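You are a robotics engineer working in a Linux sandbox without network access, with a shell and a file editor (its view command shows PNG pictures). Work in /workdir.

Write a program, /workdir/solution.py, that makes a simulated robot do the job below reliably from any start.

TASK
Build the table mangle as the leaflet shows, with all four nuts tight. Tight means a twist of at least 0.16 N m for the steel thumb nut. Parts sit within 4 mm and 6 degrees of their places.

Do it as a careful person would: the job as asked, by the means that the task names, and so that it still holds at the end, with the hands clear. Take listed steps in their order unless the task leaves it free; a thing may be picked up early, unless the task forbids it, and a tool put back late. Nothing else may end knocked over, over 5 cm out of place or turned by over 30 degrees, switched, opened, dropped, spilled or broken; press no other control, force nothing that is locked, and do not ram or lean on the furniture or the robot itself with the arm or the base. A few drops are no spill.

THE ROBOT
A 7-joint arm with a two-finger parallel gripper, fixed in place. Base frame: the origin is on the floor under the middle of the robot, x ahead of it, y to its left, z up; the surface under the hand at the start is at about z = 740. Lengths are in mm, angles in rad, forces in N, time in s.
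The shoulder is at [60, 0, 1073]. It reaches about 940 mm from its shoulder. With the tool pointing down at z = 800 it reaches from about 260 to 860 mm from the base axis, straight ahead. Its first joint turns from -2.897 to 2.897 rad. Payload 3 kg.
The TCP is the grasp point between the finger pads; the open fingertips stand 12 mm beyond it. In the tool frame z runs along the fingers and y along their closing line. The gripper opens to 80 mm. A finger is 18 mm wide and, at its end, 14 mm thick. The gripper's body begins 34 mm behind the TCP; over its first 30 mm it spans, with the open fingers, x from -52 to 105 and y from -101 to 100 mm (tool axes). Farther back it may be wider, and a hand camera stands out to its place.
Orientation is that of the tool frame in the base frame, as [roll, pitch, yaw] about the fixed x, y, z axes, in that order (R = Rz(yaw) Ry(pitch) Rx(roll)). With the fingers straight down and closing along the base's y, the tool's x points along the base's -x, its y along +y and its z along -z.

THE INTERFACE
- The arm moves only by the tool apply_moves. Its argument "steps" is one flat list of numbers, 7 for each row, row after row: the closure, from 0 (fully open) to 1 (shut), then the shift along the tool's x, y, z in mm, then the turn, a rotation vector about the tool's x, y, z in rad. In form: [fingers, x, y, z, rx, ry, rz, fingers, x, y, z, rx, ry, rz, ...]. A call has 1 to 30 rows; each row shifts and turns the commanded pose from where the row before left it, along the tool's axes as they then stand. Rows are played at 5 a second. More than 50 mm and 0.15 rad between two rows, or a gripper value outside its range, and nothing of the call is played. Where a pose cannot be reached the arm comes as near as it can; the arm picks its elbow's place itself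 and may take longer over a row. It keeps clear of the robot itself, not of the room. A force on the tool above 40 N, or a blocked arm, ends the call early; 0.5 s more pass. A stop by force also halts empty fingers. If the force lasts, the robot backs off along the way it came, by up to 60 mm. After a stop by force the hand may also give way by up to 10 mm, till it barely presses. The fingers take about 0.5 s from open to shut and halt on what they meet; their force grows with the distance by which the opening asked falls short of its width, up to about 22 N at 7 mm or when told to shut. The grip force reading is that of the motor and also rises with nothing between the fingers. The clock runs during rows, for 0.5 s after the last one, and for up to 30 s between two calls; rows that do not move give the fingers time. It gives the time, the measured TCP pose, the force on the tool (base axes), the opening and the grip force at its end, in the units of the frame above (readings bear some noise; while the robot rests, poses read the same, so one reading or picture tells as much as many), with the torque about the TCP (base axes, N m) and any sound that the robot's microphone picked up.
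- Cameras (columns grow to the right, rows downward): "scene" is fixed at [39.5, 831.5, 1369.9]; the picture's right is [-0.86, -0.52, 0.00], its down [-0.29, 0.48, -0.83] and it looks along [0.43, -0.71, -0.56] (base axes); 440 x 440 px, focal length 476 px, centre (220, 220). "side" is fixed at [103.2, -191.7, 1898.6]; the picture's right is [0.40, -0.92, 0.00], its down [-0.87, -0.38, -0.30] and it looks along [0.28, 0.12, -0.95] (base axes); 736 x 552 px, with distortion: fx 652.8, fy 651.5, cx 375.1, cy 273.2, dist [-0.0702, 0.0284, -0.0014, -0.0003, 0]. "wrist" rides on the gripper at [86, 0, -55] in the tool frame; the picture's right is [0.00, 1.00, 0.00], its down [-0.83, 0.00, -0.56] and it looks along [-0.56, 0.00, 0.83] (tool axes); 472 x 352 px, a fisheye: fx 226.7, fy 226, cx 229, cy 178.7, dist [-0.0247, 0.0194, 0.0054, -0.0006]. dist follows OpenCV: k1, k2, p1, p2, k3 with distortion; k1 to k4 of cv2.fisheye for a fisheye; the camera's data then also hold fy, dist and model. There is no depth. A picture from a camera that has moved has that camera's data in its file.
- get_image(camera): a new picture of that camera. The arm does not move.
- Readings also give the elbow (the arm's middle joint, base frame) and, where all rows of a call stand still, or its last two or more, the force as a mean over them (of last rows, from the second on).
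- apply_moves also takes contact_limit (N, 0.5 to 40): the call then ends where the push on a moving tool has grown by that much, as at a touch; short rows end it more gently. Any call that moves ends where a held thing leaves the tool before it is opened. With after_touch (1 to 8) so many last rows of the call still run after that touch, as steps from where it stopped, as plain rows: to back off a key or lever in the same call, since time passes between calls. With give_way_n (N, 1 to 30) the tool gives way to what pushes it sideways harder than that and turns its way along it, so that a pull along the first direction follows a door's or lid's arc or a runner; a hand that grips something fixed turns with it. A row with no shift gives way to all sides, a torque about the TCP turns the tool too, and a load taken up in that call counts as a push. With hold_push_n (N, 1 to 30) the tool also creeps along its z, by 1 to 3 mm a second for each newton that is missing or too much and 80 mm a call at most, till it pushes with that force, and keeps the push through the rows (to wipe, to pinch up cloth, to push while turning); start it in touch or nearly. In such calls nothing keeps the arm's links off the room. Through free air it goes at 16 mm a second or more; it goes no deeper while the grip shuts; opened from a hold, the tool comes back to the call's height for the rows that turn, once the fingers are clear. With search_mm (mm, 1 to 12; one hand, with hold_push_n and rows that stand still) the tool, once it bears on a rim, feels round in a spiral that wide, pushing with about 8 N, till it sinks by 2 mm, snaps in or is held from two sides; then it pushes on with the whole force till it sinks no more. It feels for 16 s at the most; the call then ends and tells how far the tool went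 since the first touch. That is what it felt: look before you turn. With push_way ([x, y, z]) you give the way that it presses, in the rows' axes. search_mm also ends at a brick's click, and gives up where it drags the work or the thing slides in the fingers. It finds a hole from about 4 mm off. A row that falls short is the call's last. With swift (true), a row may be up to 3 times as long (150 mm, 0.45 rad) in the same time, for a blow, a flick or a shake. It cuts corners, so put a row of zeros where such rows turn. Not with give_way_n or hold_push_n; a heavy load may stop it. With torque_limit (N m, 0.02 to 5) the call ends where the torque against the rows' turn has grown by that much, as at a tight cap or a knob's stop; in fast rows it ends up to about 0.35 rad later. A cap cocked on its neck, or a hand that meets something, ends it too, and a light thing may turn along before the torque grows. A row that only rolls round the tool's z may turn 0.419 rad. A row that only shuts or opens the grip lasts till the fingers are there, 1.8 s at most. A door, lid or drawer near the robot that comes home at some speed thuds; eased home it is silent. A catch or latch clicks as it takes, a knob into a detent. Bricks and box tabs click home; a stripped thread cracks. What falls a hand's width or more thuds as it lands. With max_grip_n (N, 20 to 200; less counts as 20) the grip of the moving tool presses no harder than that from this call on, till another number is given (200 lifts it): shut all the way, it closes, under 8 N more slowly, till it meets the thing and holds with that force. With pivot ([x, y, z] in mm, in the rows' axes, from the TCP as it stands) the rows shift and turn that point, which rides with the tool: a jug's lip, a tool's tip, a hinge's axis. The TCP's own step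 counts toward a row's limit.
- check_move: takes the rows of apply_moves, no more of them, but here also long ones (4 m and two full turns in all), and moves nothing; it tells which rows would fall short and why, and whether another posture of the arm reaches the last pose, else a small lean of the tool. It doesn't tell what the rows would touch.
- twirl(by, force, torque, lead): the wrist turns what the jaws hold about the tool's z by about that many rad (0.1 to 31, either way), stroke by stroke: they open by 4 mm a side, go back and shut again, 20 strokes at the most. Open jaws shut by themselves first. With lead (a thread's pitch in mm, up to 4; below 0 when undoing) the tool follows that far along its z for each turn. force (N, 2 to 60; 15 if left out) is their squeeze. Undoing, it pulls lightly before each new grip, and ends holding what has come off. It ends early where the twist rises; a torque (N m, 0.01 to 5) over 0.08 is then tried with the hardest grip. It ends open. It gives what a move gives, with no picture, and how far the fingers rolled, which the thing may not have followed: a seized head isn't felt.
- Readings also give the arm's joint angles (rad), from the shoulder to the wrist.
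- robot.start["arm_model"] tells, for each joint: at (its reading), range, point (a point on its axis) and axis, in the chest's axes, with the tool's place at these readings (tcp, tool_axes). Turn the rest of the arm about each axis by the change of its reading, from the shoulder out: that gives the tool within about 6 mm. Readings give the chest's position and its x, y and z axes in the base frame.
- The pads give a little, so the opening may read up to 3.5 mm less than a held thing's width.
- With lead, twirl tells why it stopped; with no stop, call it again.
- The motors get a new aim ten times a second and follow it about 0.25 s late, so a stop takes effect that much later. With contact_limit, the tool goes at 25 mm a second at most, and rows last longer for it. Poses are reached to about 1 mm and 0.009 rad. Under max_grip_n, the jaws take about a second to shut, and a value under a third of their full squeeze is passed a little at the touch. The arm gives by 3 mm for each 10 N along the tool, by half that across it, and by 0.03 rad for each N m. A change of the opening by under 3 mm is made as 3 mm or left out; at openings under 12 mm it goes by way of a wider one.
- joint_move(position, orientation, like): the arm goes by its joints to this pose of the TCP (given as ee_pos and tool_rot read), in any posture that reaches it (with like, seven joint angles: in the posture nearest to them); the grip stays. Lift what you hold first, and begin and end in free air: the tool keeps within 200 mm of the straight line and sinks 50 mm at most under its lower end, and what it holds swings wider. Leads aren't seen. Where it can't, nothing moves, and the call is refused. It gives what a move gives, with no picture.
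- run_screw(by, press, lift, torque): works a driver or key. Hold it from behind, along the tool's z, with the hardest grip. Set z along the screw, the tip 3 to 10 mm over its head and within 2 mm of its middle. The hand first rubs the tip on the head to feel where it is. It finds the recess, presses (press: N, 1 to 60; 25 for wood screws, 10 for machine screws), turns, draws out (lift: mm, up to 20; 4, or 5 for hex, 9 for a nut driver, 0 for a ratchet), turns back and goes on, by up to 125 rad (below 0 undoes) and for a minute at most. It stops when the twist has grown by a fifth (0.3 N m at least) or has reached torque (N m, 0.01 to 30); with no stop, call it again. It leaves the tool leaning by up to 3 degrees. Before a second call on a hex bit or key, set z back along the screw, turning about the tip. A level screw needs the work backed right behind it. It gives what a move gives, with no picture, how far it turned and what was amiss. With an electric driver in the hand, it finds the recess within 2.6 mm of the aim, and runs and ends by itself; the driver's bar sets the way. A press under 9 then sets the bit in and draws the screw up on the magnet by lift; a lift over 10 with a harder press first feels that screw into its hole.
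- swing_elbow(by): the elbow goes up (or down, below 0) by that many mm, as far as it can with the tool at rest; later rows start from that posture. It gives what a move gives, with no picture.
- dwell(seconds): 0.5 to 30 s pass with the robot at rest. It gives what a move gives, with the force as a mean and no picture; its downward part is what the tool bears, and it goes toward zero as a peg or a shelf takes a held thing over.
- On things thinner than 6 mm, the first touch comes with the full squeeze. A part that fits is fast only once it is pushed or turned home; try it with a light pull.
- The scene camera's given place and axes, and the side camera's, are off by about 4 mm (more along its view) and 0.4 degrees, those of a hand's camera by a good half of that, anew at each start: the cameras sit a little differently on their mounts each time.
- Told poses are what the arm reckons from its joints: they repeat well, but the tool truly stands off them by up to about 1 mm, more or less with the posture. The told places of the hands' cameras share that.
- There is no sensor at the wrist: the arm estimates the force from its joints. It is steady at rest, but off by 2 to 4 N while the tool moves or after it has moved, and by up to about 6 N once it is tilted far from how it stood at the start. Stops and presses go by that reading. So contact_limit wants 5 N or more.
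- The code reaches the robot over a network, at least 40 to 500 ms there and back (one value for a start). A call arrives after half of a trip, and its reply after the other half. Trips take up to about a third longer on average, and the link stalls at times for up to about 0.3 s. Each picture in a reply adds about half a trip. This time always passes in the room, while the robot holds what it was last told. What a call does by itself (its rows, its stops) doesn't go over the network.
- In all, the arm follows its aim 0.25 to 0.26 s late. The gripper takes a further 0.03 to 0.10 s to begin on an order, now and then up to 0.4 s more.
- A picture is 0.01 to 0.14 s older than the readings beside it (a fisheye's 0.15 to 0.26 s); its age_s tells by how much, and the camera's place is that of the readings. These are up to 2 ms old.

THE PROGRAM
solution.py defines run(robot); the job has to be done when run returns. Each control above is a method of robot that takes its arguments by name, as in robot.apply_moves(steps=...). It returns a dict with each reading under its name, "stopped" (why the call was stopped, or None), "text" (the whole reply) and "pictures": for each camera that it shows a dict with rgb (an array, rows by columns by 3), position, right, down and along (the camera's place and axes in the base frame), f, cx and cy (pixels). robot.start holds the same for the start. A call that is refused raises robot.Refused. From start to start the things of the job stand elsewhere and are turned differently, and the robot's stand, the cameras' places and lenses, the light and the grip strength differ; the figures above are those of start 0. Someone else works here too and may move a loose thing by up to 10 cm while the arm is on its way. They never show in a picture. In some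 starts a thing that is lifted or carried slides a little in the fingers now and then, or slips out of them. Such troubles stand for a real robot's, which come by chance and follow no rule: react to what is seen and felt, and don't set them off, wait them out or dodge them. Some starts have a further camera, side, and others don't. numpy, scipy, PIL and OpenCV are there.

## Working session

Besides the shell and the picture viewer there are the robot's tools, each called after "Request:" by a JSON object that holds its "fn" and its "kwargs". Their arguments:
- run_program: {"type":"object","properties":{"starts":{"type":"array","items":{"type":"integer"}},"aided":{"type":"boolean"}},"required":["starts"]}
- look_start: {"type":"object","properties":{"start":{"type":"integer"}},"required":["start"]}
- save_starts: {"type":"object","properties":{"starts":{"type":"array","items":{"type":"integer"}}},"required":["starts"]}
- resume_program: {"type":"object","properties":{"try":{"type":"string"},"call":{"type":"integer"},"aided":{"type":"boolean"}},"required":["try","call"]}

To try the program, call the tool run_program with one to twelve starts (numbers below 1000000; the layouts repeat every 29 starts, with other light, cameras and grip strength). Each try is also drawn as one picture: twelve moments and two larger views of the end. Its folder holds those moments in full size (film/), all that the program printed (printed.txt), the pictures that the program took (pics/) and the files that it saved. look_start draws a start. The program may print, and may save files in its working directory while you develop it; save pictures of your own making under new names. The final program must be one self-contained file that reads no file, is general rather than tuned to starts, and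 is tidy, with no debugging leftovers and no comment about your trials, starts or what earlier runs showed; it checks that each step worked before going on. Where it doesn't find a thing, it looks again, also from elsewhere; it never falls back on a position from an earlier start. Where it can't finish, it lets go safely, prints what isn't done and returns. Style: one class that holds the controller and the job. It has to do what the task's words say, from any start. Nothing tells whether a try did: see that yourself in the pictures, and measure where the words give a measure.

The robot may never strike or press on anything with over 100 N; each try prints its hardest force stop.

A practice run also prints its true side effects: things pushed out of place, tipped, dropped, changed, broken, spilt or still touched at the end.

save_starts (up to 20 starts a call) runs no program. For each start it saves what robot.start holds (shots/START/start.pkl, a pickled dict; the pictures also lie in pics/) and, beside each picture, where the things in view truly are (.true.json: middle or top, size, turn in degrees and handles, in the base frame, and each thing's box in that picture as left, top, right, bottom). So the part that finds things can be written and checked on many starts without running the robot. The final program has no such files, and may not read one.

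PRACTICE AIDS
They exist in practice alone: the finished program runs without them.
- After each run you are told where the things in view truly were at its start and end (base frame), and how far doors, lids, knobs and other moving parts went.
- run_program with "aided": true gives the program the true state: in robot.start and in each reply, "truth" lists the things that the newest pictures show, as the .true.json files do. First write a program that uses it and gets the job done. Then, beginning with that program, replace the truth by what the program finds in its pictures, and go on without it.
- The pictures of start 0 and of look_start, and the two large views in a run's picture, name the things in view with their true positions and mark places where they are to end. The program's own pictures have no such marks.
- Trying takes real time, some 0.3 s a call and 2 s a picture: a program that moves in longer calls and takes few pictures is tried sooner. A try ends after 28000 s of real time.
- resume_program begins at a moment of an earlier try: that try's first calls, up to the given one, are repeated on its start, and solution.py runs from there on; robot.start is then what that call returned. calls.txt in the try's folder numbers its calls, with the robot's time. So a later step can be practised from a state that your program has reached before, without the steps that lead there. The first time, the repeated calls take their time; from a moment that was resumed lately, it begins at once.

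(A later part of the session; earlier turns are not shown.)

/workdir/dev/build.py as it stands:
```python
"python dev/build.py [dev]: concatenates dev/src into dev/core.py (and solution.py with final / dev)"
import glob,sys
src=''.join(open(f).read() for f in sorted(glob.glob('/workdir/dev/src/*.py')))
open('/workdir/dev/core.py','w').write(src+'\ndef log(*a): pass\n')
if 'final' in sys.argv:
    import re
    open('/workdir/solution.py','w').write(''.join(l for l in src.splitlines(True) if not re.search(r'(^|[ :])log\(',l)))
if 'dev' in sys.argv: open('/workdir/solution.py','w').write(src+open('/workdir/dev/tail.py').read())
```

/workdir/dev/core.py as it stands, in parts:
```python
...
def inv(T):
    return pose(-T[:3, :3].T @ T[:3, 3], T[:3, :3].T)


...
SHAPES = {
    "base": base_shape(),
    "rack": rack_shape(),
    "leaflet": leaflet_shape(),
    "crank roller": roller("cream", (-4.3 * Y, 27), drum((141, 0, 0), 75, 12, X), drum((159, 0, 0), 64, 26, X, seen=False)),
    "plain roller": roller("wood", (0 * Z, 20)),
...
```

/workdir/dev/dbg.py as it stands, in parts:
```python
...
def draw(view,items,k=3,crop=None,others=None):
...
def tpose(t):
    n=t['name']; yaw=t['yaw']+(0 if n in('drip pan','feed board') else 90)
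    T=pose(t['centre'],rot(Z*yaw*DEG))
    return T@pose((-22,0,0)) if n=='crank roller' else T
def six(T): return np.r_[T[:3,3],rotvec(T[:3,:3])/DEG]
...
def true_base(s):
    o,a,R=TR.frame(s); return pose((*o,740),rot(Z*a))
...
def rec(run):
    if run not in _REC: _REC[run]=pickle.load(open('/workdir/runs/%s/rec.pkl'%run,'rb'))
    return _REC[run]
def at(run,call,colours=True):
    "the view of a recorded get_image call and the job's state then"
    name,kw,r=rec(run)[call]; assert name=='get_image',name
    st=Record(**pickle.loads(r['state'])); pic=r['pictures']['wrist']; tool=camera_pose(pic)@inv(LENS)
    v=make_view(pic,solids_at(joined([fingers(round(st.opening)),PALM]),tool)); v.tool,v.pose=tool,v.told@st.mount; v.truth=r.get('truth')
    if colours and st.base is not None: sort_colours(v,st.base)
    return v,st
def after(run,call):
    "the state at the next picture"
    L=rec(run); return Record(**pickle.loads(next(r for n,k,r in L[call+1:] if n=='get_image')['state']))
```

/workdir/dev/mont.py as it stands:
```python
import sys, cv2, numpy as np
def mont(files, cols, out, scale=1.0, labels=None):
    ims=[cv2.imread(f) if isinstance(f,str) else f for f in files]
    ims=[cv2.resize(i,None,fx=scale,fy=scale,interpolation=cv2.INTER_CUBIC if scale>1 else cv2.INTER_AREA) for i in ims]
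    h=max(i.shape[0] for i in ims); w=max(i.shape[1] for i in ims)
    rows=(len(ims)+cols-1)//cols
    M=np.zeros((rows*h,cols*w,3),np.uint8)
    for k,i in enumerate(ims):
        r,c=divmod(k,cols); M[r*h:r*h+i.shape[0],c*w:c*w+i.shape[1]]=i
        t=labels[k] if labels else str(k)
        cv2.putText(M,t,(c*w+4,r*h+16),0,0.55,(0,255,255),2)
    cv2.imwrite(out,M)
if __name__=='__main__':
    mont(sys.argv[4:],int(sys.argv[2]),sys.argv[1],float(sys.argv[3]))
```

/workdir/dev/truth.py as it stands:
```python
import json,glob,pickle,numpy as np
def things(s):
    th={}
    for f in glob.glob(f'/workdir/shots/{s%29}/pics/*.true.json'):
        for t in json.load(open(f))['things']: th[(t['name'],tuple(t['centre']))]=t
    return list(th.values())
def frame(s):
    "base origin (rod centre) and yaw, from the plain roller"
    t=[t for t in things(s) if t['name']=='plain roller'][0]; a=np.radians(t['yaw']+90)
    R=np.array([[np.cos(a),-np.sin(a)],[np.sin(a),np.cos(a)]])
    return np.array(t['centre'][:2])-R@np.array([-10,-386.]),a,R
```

View /workdir/dev/o.png

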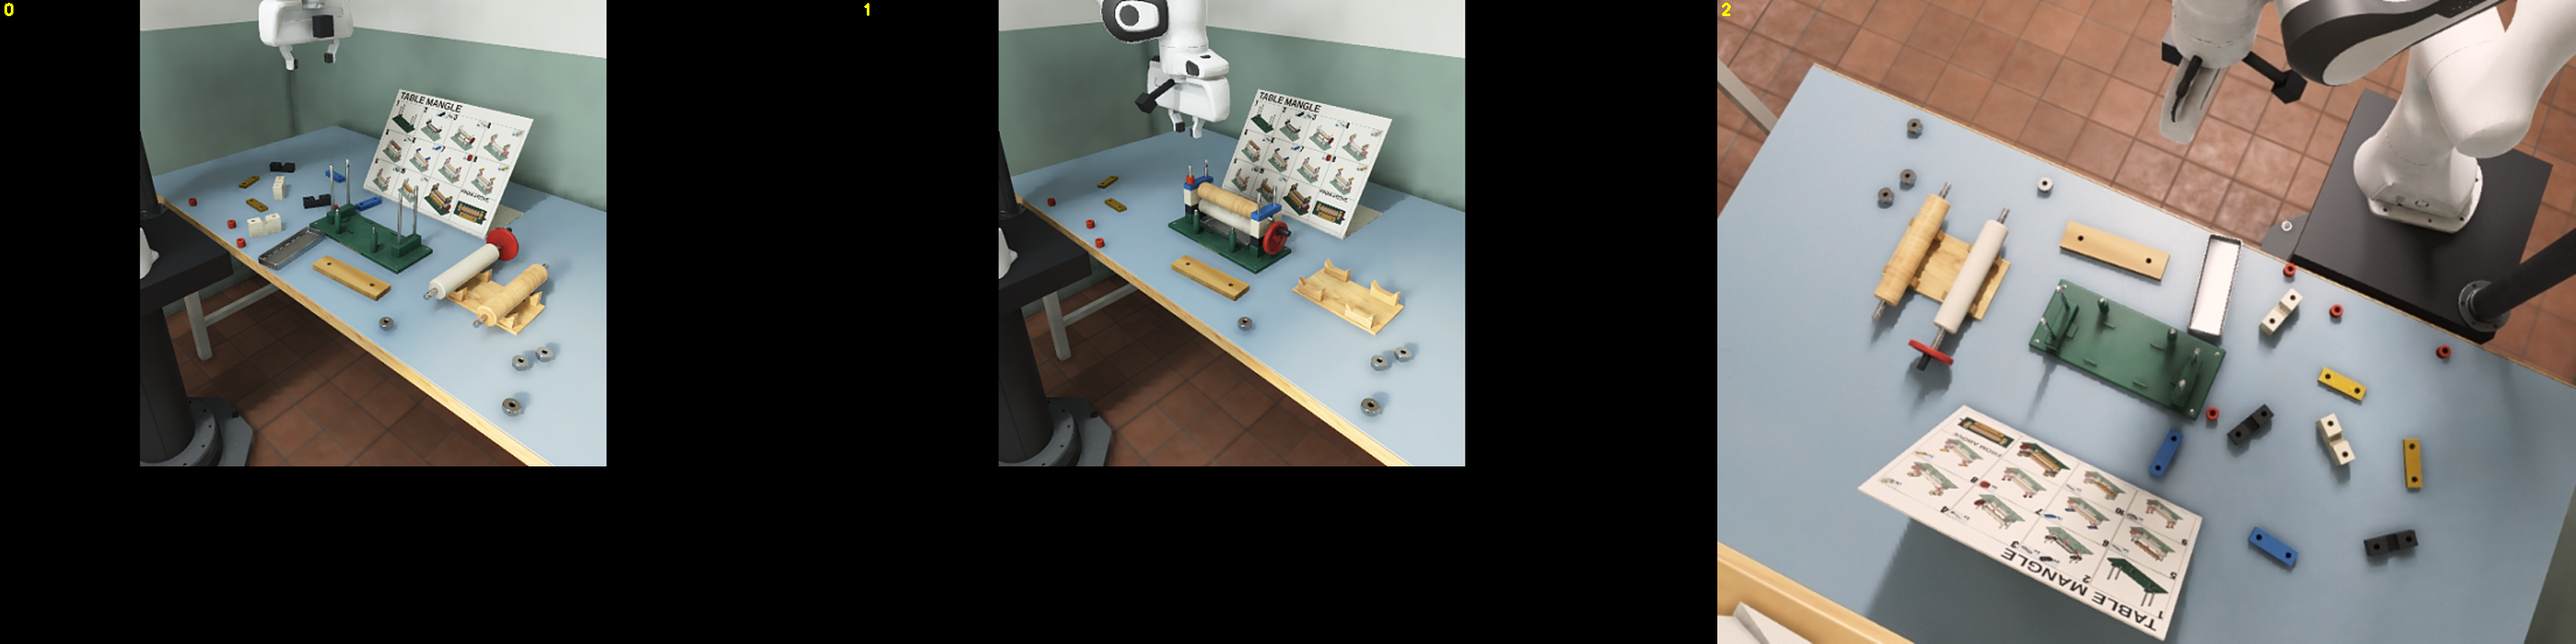

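```bash
cd /workdir; cat > dev/t43.py <<'E'
from dbg import *
ims=[]
run='022_start314'; L=rec(run)
for c in (158,197,203,237):
    while L[c][0]!='get_image': c-=1
    v,st=at(run,c); s2=after(run,c)
    tr=[t for t in v.truth if t['name']=='drip pan'][0]
    P=v.tool@s2.held.pose if s2.held else v.tool@st.held.pose
    B=true_base(24)
    print(c,'believed in base frame',six(inv(st.base)@P),'true',six(inv(B)@tpose(tr)),tr['size'],'held',six(st.held.pose),'base',six(st.base),'mount',six(st.mount))
    ims.append(draw(v,[(SHAPES['drip pan'],P),(SHAPES['base'],st.base)],k=2))
mont(ims,2,'dev/o.png')
mont([f for s in (0,1,2,4,5,6,7,8,9,12,14,17) for f in glob.glob('shots/%d/pics/*side.png'%s)][:8],4,'dev/o2.png',0.55)
E
python dev/t43.py
```

```text
158 believed in base frame [-0.83  0.13 54.24  0.06 -0.06 89.79] true [ -4.   2.  51.   0.   0. -90.] [170.0, 60.0, 18.0] held [  0.31  -0.03   6.95  -0.03 179.9    0.33] base [491.98 -51.36 739.99   0.     0.    -0.06] mount [ 0.49 -0.54  2.75 -0.15  0.19 -0.23]
197 believed in base frame [ 1.16 -0.09 58.96  0.53 -0.47 90.16] true [ -3.   1.  58.   0.   0. -90.] [170.0, 60.0, 18.0] held [  0.34  -0.23   6.56   0.8  179.75  -0.14] base [491.98 -51.36 739.99   0.     0.    -0.06] mount [ 0.49 -0.54  2.75 -0.15  0.19 -0.23]
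203 believed in base frame [-0.15  0.66 53.95  0.36 -0.21 89.7 ] true [ -5.   1.  53.  -0.  -0. -91.] [170.0, 60.0, 18.0] held [ -0.34  -1.11   3.99   0.98 179.38  -0.1 ] base [491.98 -51.36 739.99   0.     0.    -0.06] mount [ 0.49 -0.54  2.75 -0.15  0.19 -0.23]
237 believed in base frame [-0.11 -0.4  56.21 -0.34  0.14 89.95] true [ -4.   1.  55.   0.   0. -90.] [170.0, 60.0, 18.0] held [  0.15  -0.62   5.1    0.4  177.88   0.16] base [491.98 -51.36 739.99   0.     0.    -0.06] mount [ 0.49 -0.54  2.75 -0.15  0.19 -0.23]
```

View /workdir/dev/o.png

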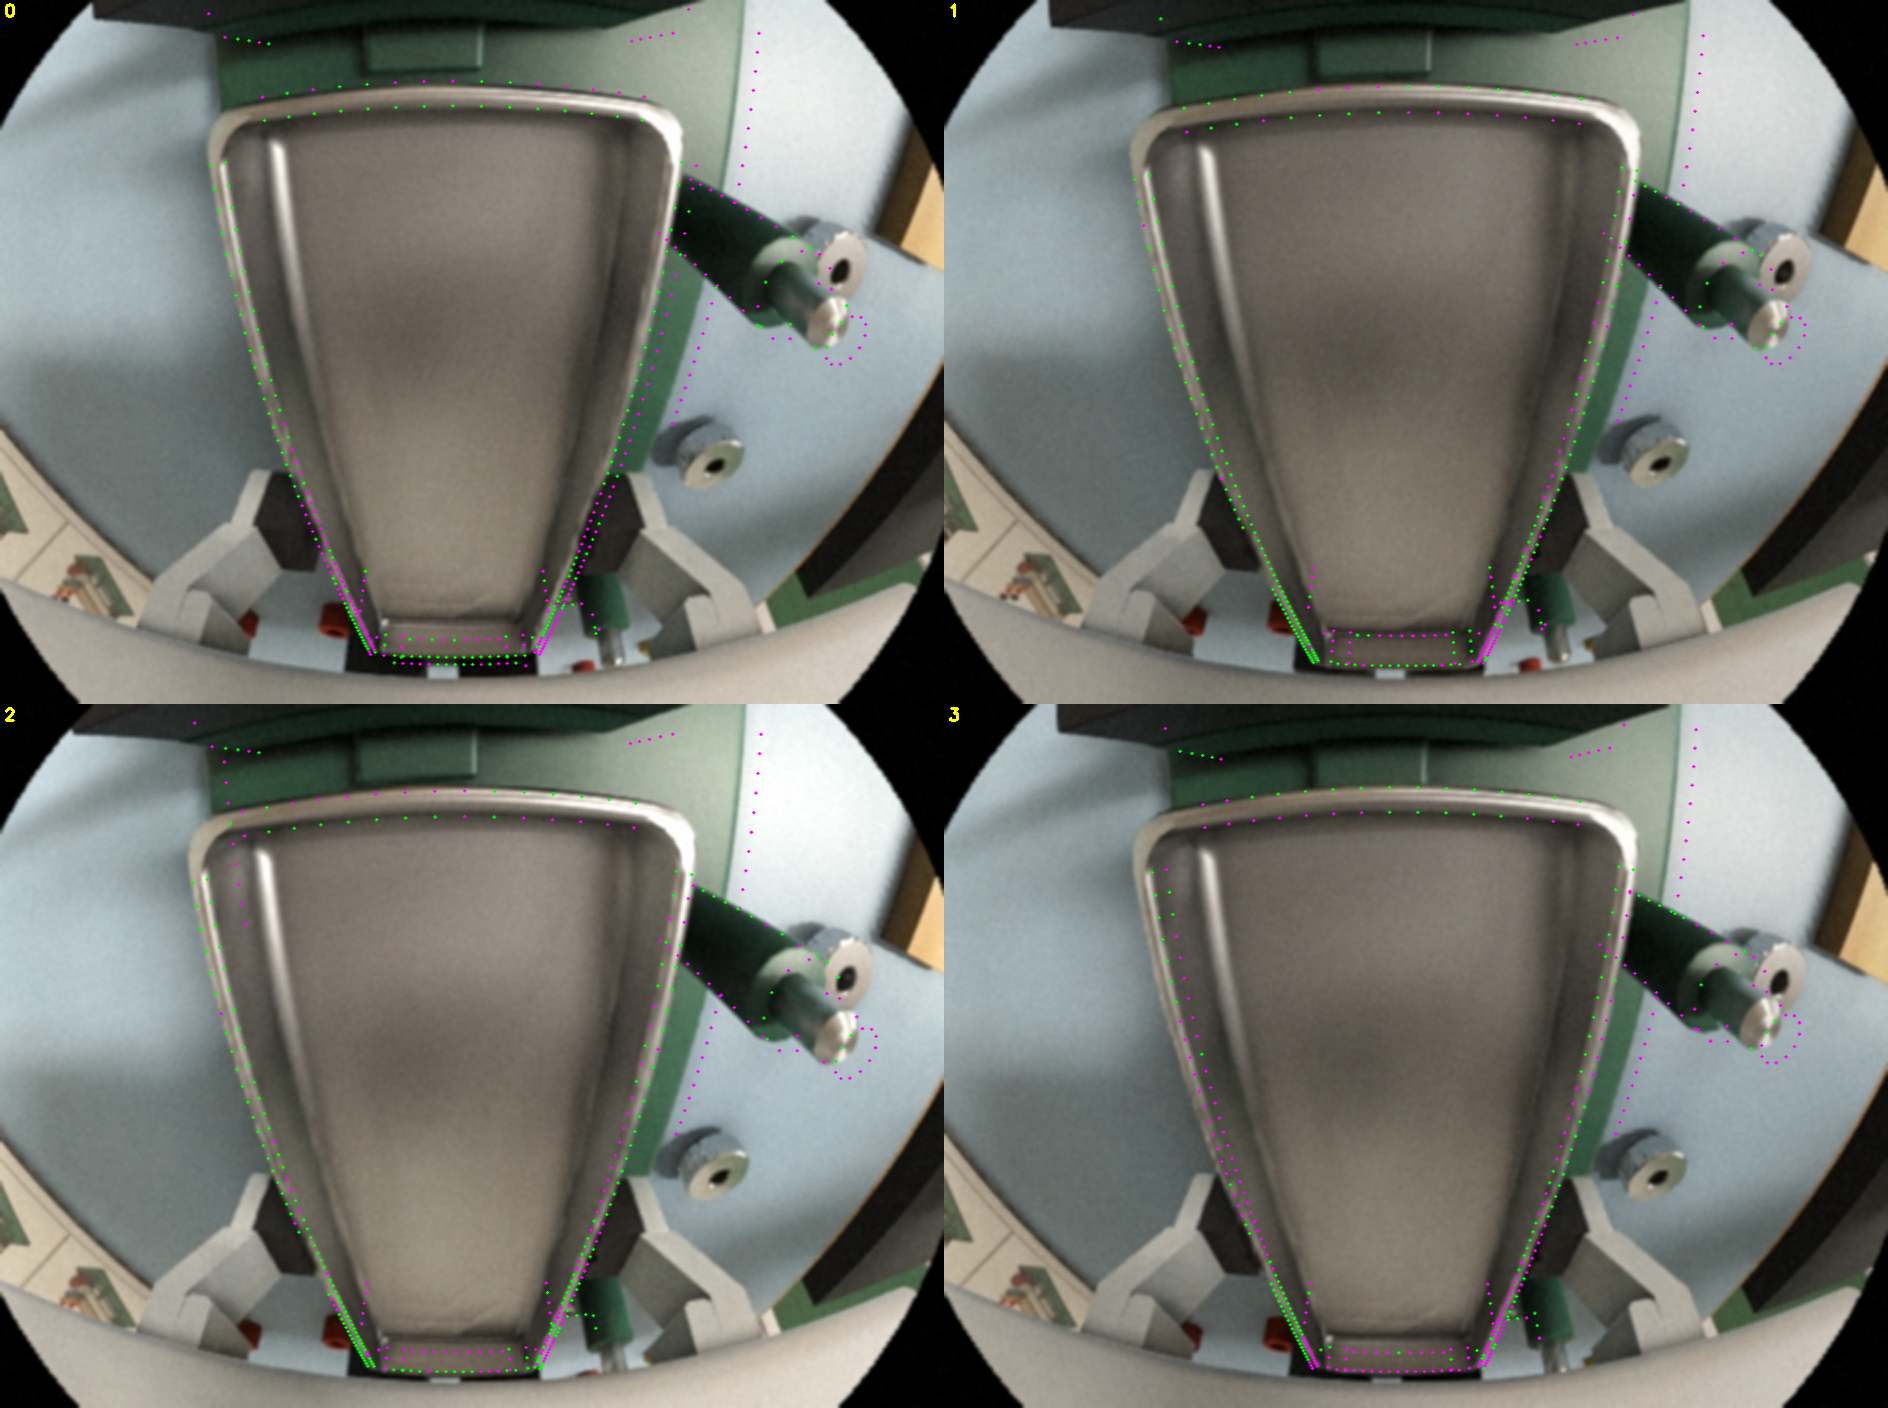

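View /workdir/dev/o2.png

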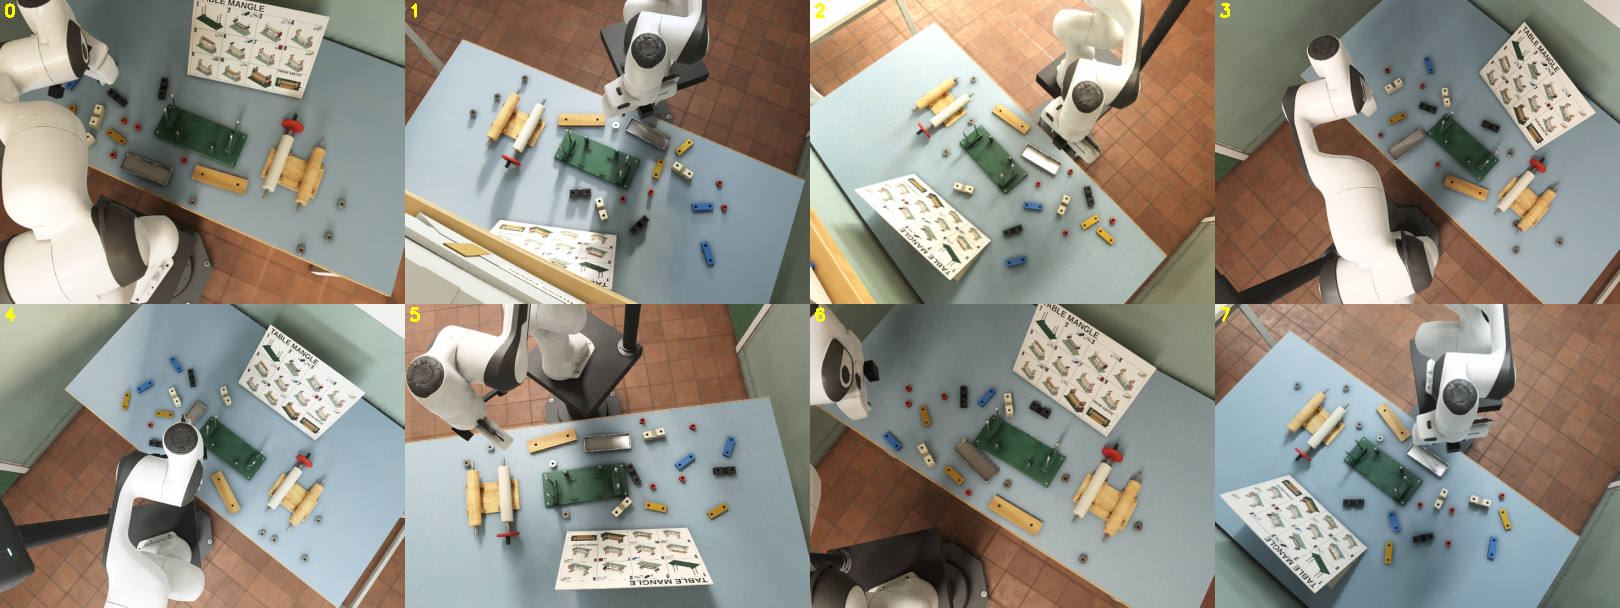

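```bash
cd /workdir; wc -l dev/src/*.py; cat dev/src/a_geometry.py dev/src/b_models.py
```

```text
  202 dev/src/a_geometry.py
  146 dev/src/b_models.py
  164 dev/src/c_vision.py
  245 dev/src/d_detect.py
  170 dev/src/e_arm.py
  150 dev/src/f_grips.py
  647 dev/src/g_job.py
 1724 total
"""Builds the table mangle of the leaflet. Lengths are in mm, angles in rad, poses are 4x4 matrices."""
import itertools
from contextlib import suppress
from functools import lru_cache
from types import SimpleNamespace as Record

import cv2
import numpy as np
from scipy.sparse import csgraph, csr_matrix
from scipy.spatial import ConvexHull
from scipy.spatial.transform import Rotation

TABLE = 740.0
DEG = np.pi / 180
X, Y, Z = np.eye(3)


# ---------------------------------------------------------------- poses

def unit(v):
    v = np.asarray(v, float)
    return v / (np.linalg.norm(v, axis=-1, keepdims=True) + 1e-12)


def wrap(angle):
    return (angle + np.pi) % (2 * np.pi) - np.pi


def rot(vector):
    return Rotation.from_rotvec(vector).as_matrix()


def rotvec(R):
    return Rotation.from_matrix(R).as_rotvec()


def pose(p=(0, 0, 0), R=None):
    T = np.eye(4)
    T[:3, 3] = p
    if R is not None:
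        T[:3, :3] = R
    return T


def inv(T):
    return pose(-T[:3, :3].T @ T[:3, 3], T[:3, :3].T)


def moved(T, points):
    return np.asarray(points, float) @ T[:3, :3].T + T[:3, 3]


def shifted(T, by):
    return pose(T[:3, 3] + by, T[:3, :3])


def nudged(T, step):
    """T shifted and turned in its own axes."""
    return T @ pose(step[:3], rot(step[3:]))


def heading(T):
    return np.arctan2(T[1, 0], T[0, 0])


def pointing_down(direction):
    """The orientation of a vertical tool whose x, the camera's side, has this heading."""
    return rot(Z * direction) @ np.diag([1.0, -1.0, -1.0])


def between(A, B, share):
    return pose(A[:3, 3] + share * (B[:3, 3] - A[:3, 3]), A[:3, :3] @ rot(share * rotvec(A[:3, :3].T @ B[:3, :3])))


def gap_between(A, B):
    """Distance and angle between two poses."""
    return np.linalg.norm(A[:3, 3] - B[:3, 3]), np.linalg.norm(rotvec(A[:3, :3].T @ B[:3, :3]))


# ---------------------------------------------------------------- shapes

def box(x, y, z, fillet=0.0, seen=True, turn=None):
    """A box from its three spans. An unseen solid has no edges worth looking for."""
    spans = np.array([x, y, z], float)
    return Record(centre=spans.mean(1), half=np.ptp(spans, axis=1) / 2, R=np.eye(3) if turn is None else turn,
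                  round=False, fillet=fillet, seen=seen)


def drum(centre, diameter, length, axis=Z, seen=True):
    R = np.eye(3) if axis[2] else rot(np.cross(Z, axis) * np.pi / 2)
    return Record(centre=np.array(centre, float), half=np.array([diameter, diameter, length]) / 2, R=R,
                  round=True, fillet=0.0, seen=seen)


def bundle(solids):
    return Record(centre=np.array([s.centre for s in solids]), half=np.array([s.half for s in solids]),
                  R=np.array([s.R for s in solids]), round=np.array([s.round for s in solids]))


def solids_at(solids, T):
    return Record(centre=moved(T, solids.centre), half=solids.half, R=T[:3, :3] @ solids.R, round=solids.round)


def joined(bundles):
    return Record(**{key: np.concatenate([getattr(b, key) for b in bundles]) for key in ("centre", "half", "R", "round")})


def inside(solids, points):
    local = np.abs(np.einsum("psi,sij->psj", points[:, None] - solids.centre, solids.R))
    radius = np.hypot(local[..., 0], local[..., 1])
    return ((local < solids.half).all(2) & (~solids.round | (radius < solids.half[:, 0]))).any(1)


def hidden(solids, eye, points, grow):
    """Which points the solids, grown by a margin, hide from the eye."""
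    half = np.maximum(solids.half + grow, 0.1)
    start = np.einsum("si,sij->sj", eye - solids.centre, solids.R)
    ray = np.einsum("pi,sij->psj", points - eye, solids.R) + 1e-9
    low, high = (-half - start) / ray, (half - start) / ray
    enter, leave = np.minimum(low, high).max(2), np.maximum(low, high).min(2)
    a = (ray[..., :2] ** 2).sum(2)
    middle = -(ray[..., :2] * start[:, :2]).sum(2) / a
    chord = middle ** 2 - ((start[:, :2] ** 2).sum(1) - half[:, 0] ** 2) / a
    chord = np.where(solids.round, np.sign(chord) * np.sqrt(np.abs(chord)), np.inf)
    return (np.maximum(np.maximum(enter, middle - chord), 0) < np.minimum(np.minimum(leave, middle + chord), 1)).any(1)


def ring(count):
    angle = (np.arange(count) + 0.5) * 2 * np.pi / count
    return np.c_[np.cos(angle), np.sin(angle), 0 * angle]


CORNERS = np.array(list(itertools.product((-1.0, 1.0), repeat=3)))
RIMS = np.array([out + end * Z for out in ring(16) for end in (-1, 1)])


def edge_samples(solid, spacing):
    """Rows of: point, tangent, the normals of the two faces, their widths, and the radius of the rounding."""
    half, rows = solid.half, []

    def along(length):
        count = max(2, int(2 * length / spacing)) if length > 0.1 else 0
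        return ((np.arange(count) + 0.5) / max(count, 1) * 2 - 1) * length

    if solid.round:
        for end, out in itertools.product((-1, 1), ring(max(12, int(2 * np.pi * half[0] / spacing)))):
            rows.append((out * half[0] + end * half[2] * Z, np.cross(Z, out), out, end * Z, 2 * half[2], 2 * half[0], 0))
        for side, z in itertools.product((-1, 1), along(half[2])):
            rows.append((z * Z, side * Z, 0 * Z, 0 * Z, 0, 0, half[0]))
    else:
        core, axes = half - solid.fillet, np.eye(3)
        for i, one, other in itertools.product(range(3), (-1, 1), (-1, 1)):
            j, k = (i + 1) % 3, (i + 2) % 3
            a, b = one * axes[j], other * axes[k]
            rows += [(s * axes[i] + a * core[j] + b * core[k], axes[i], a, b, 2 * half[k], 2 * half[j], solid.fillet)
                     for s in along(core[i])]
    return [np.r_[solid.centre + solid.R @ p, solid.R @ t, solid.R @ a, solid.R @ b, rest] for p, t, a, b, *rest in rows]


def make_shape(solids, holes=(), spacing=3.0, **facts):
    """Solids with their visible edges. A hole is (x, y, bottom, top, diameter) and runs along z."""
    whole = bundle(solids)
    rows = np.array([row for s in solids if s.seen for row in edge_samples(s, spacing)]).reshape(-1, 15)
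    point, a, b, radius = rows[:, :3], rows[:, 6:9], rows[:, 9:12], rows[:, 14:]
    corner = point + radius * (a + b)
    buried = np.any([inside(whole, corner + 0.3 * way) for way in (a + b, a - b, b - a)], axis=0)
    rows = list(rows[~buried | ~a.any(1)])
    for (x, y, bottom, top, diameter), out in itertools.product(holes, ring(16)):
        for z, face in ((bottom, -Z), (top, Z)):
            rows.append(np.r_[(x, y, z) + out * diameter / 2, np.cross(Z, out), face, face, 99, 99, 0])
    hull = np.concatenate([s.centre + ((RIMS if s.round else CORNERS) * s.half) @ s.R.T for s in solids])
    return Record(solids=whole, edges=np.array(rows), hull=hull, **facts)


def separation(a, b):
    """A lower bound on the distance between boxes, pair by pair; a and b are (centre, half, R)."""
    R = np.swapaxes(a[2], -1, -2) @ b[2]
    t = np.einsum("ni,nij->nj", b[0] - a[0], a[2])
    size, ha, hb = np.abs(R), a[1], b[1]
    faces_a = np.abs(t) - ha - np.einsum("nij,nj->ni", size, hb)
    faces_b = np.abs(np.einsum("ni,nij->nj", t, R)) - hb - np.einsum("nij,ni->nj", size, ha)
    one, two = [1, 2, 0], [2, 0, 1]
    across = (np.abs(t[:, two, None] * R[:, one] - t[:, one, None] * R[:, two])
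              - ha[:, one, None] * size[:, two] - ha[:, two, None] * size[:, one]
              - hb[:, None, one] * size[:, :, two] - hb[:, None, two] * size[:, :, one])
    length = np.sqrt(np.maximum(1 - R ** 2, 1e-9))
    across = np.where(length > 0.05, across / length, -np.inf)
    return np.maximum(np.maximum(faces_a.max(1), faces_b.max(1)), across.max((1, 2)))


def clearance(mover, poses, fixed, enough=30.0):
    """For each pose, how far the mover's solids stay from the fixed ones, counted up to `enough`."""
    poses = np.asarray(poses).reshape(-1, 4, 4)
    centre = np.einsum("pij,sj->psi", poses[:, :3, :3], mover.centre) + poses[:, None, :3, 3]
    R = poses[:, None, :3, :3] @ mover.R
    reach = np.einsum("psij,sj->psi", np.abs(R), mover.half)
    extent = np.einsum("fij,fj->fi", np.abs(fixed.R), fixed.half)
    p, s, f = np.nonzero((np.abs(centre[:, :, None] - fixed.centre) < reach[:, :, None] + extent + enough).all(3))
    least = np.full(len(poses), enough)
    if len(p):
        np.minimum.at(least, p, separation((centre[p, s], mover.half[s], R[p, s]), (fixed.centre[f], fixed.half[f], fixed.R[f])))
    return least


# ---------------------------------------------------------------- the kit and the hand
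# A part's frame has its origin in the middle, x along its length and z up as it is built in. The base's frame has
# its origin on the table amid the four rods, with the pegs on the -x side and the crank on the -y side.

ROD_X, ROD_Y, ROD_TOP = 26.0, 110.0, 165.0
ROD_LEDGE = 147.0  # where the thread ends and the rod grows thicker
PEG_X, PEG_Y, PEG_TOP = -55.0, 60.0, 75.0
PLATE = 12.0
SIDES = (1, -1)
RACK_HEIGHT = 44.0
NUT_PITCH, THREAD_LENGTH = 1.25, 9.5
NUT_TORQUES = (0.3, 0.3, 0.3, 0.26, 0.23)  # N m; less is asked for where the fingers slip before they get there
FINGERTIP = 12.4
LENS = pose((85.6, 0, -55.1), rot(Y * -34.25 * DEG) @ rot(Z * 90 * DEG))  # the hand's camera in the tool's frame
ROD_ROOM = 84.0  # the rods pass beside the palm till their tips are this far behind the TCP
LEAFLET, LEAFLET_LEAN = (297.0, 423.0), rot(Y * -61.6 * DEG)


def rests(*ways):
    """The poses in which a part may lie on the table, from their turns and heights."""
    return [pose((0, 0, TABLE + height), rot(np.multiply(turn, DEG))) for turn, height in ways]


def part(form, colour, half, solids, holes, lies, grip, either_way_up=True):
    """A part of the kit. `body` outlines its coloured bulk; `grip` is where the TCP holds it for building."""
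    body = {"collar": RIMS, "roller": RIMS[:, ::-1]}.get(form, CORNERS) * half
    if colour == "steel":  # steel flanks and rims only mirror the table
        body = body[body[:, 2] > 0] - (form == "pan") * np.sign(body[body[:, 2] > 0]) * (2.5, 2.5, 0)
    return make_shape(solids, holes, 2.0 if form == "collar" else 3.0, form=form, colour=colour, half=np.array(half, float),
                      body=body, rests=rests(*lies), grip=np.array(grip, float), either_way_up=either_way_up)


def bar(colour, height, notch, grip):
    top = height / 2
    solids = [box((-38, 38), (-12, 12), (-top, top - notch))]
    lies = [(0 * Z, top), (90 * X, 12)]
    if notch:
        solids += [box(span, (-12, 12), (-top, top)) for span in ((-38, -8), (8, 38))]
        lies += [(180 * X, top), (90 * Y, 38)]
    holes = [(x, 0, -top, top, 8.2) for x in (-ROD_X, ROD_X)]
    return part("bar", colour, (38, 12, top), solids, holes, lies, Z * (grip - top), not notch)


def collar(colour, diameter, height, hub, bore, grip):
    radius, top = diameter / 2, height / 2
    solids = [drum((0, 0, hub / 2), diameter, height - hub)] + [drum((0, 0, hub / 2 - top), 16, hub, seen=False)] * (hub > 0)
    return part("collar", colour, (radius, radius, top), solids, [(0, 0, -top, top, bore)],
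                [(0 * Z, top), (90 * X, radius)], Z * (grip - top))


def board():
    holes = [(x, 0, -7, 7, 8.4) for x in (-PEG_Y, PEG_Y)]
    return part("board", "wood", (90, 24, 7), [box((-90, 90), (-24, 24), (-7, 7))], holes, [(0 * Z, 7)], 11.4 * Z)


def pan():
    """Of the pan, only the rim shows clear edges."""
    solids = [box((-84, 84), (-29, 29), (-9, 3), seen=False)]
    for side in SIDES:
        solids.append(box((-80, 80), (side * 28.1, side * 30), (6.75, 8.65), fillet=0.95))
        solids.append(box((side * 82.1, side * 85), (-25, 25), (6.25, 9.15), fillet=1.45))
    return part("pan", "steel", (85, 30, 9), solids, [], [(0 * Z, 9)], 5 * Z, False)


def roller(colour, on_table, *crank):
    """Held a little off its middle, a roller shows one end to the hand's camera."""
    solids = [drum((0, 0, 0), 40.1, 185.8, X), drum((0, 0, 0), 34.4, 191.8, X), drum((0, 0, 0), 11.8, 255, X), *crank]
    return part("roller", colour, (95, 20, 20), solids, [], [(0 * Z, RACK_HEIGHT), on_table], (12, 0, -2))


def base_shape():
    solids = [box((-74.6, 49.6), (-149.3, 149.3), (0, PLATE + 0.5), fillet=3)]
    for y in SIDES:
        solids.append(box((-40, 40), (y * ROD_Y - 12, y * ROD_Y + 12), (0, 40), fillet=2))
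        solids += [drum((x * ROD_X, y * ROD_Y, (40 + ROD_TOP) / 2), 7.4, ROD_TOP - 40) for x in SIDES]
        solids += [drum((PEG_X, y * PEG_Y, 37), 16, 50), drum((PEG_X, y * PEG_Y, PEG_TOP - 7), 8, 14)]
        solids += [box((x * 34 - 2, x * 34 + 2), (y * 43 - 10, y * 43 + 10), (PLATE, PLATE + 6), seen=False) for x in SIDES]
        solids.append(box((-11.5, 11.5), (y * 87, y * 98), (PLATE, PLATE + 6), seen=False))
    return make_shape(solids, spacing=5.0, form="fixture", colour="green")


def rack_shape():
    """The rollers' rack, in the frame of the crank roller lying in it."""
    solids = [box((-55, 55), (-152, 36), (-RACK_HEIGHT, 6 - RACK_HEIGHT))]
    solids += [box((x * 39, x * 53), (y - 31, y + 31), (-RACK_HEIGHT, -3), seen=False) for x in SIDES for y in (0, -110)]
    return make_shape(solids, form="fixture", colour="wood")


def leaflet_shape():
    """The leaflet on its stand, from the middle of its foot."""
    sheet = box((0, LEAFLET[0]), (-LEAFLET[1] / 2, LEAFLET[1] / 2), (-2, 0), turn=LEAFLET_LEAN)
    sheet.centre = LEAFLET_LEAN @ sheet.centre
    return make_shape([sheet, box((100, 190), (-200, 200), (0, 170), seen=False)], spacing=10.0, form="fixture", colour="paper")


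SHAPES = {
    "base": base_shape(),
    "rack": rack_shape(),
    "leaflet": leaflet_shape(),
    "crank roller": roller("cream", (-4.3 * Y, 27), drum((141, 0, 0), 75, 12, X), drum((159, 0, 0), 64, 26, X, seen=False)),
    "plain roller": roller("wood", (0 * Z, 20)),
    "feed board": board(),
    "drip pan": pan(),
    "pressure pad": bar("blue", 14, 0, 14),
    "brass bridge": bar("yellow", 10, 0, 14),
    "red buffer": collar("red", 19.6, 17.6, 0, 8.2, 16),
    "cream bearing": bar("cream", 40, 13, 26),
    "black bearing": bar("black", 24, 12, 18),
    "thumb nut": collar("steel", 25.7, 16, 5, 7.4, 14),
}


def seats(kind, height, xs=(0,), ys=(0,), turn=0):
    return [Record(kind=kind, pose=pose((x, y, height), rot(Z * turn * DEG))) for y in ys for x in xs]


RODS, ENDS = (-ROD_X, ROD_X), (ROD_Y, -ROD_Y)
STEPS = [  # the leaflet's steps, with each part's place on the base
    *seats("black bearing", 52, ys=ENDS), *seats("drip pan", 21, turn=90), *seats("crank roller", 58, turn=-90),
    *seats("cream bearing", 85, ys=ENDS), *seats("plain roller", 98, turn=90), *seats("pressure pad", 112, ys=ENDS),
    *seats("red buffer", 128, RODS, ENDS), *seats("brass bridge", 142, ys=ENDS), *seats("thumb nut", 155, RODS, ENDS),
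    *seats("feed board", 69, xs=(PEG_X,), turn=90)]


@lru_cache(maxsize=None)
def fingers(opening):
    """The two fingers in the tool's frame."""
    solids = []
    for side in SIDES:
        inner = opening / 2
        solids.append(box((-9, 9), (side * inner, side * (inner + 14)), (-12, FINGERTIP)))
        solids.append(box((-10.5, 10.5), (side * (inner + 6.5), side * (inner + 18.5)), (-27, 5), turn=rot(X * side * 20 * DEG)))
        solids.append(box((-10.5, 10.5), (side * inner, side * (inner + 26)), (-34, -22)))
    return bundle(solids)


PALM = bundle([box((-17, 17), (-104, 100), (-60, -34)), box((-20, 20), (-104, 104), (-125, -60))])
WRIST = bundle([box((-54, -29), (-16, 16), (-78, -42)), box((-44, 44), (-90, 60), (-160, -95)), drum((0, 0, -220), 92, 120),
                box((72, 108), (-14, 14), (-82, -45)), box((20, 80), (-10, 10), (-100, -66))])


@lru_cache(maxsize=None)
def hand(opening):
    return joined([fingers(opening), PALM, WRIST])
```

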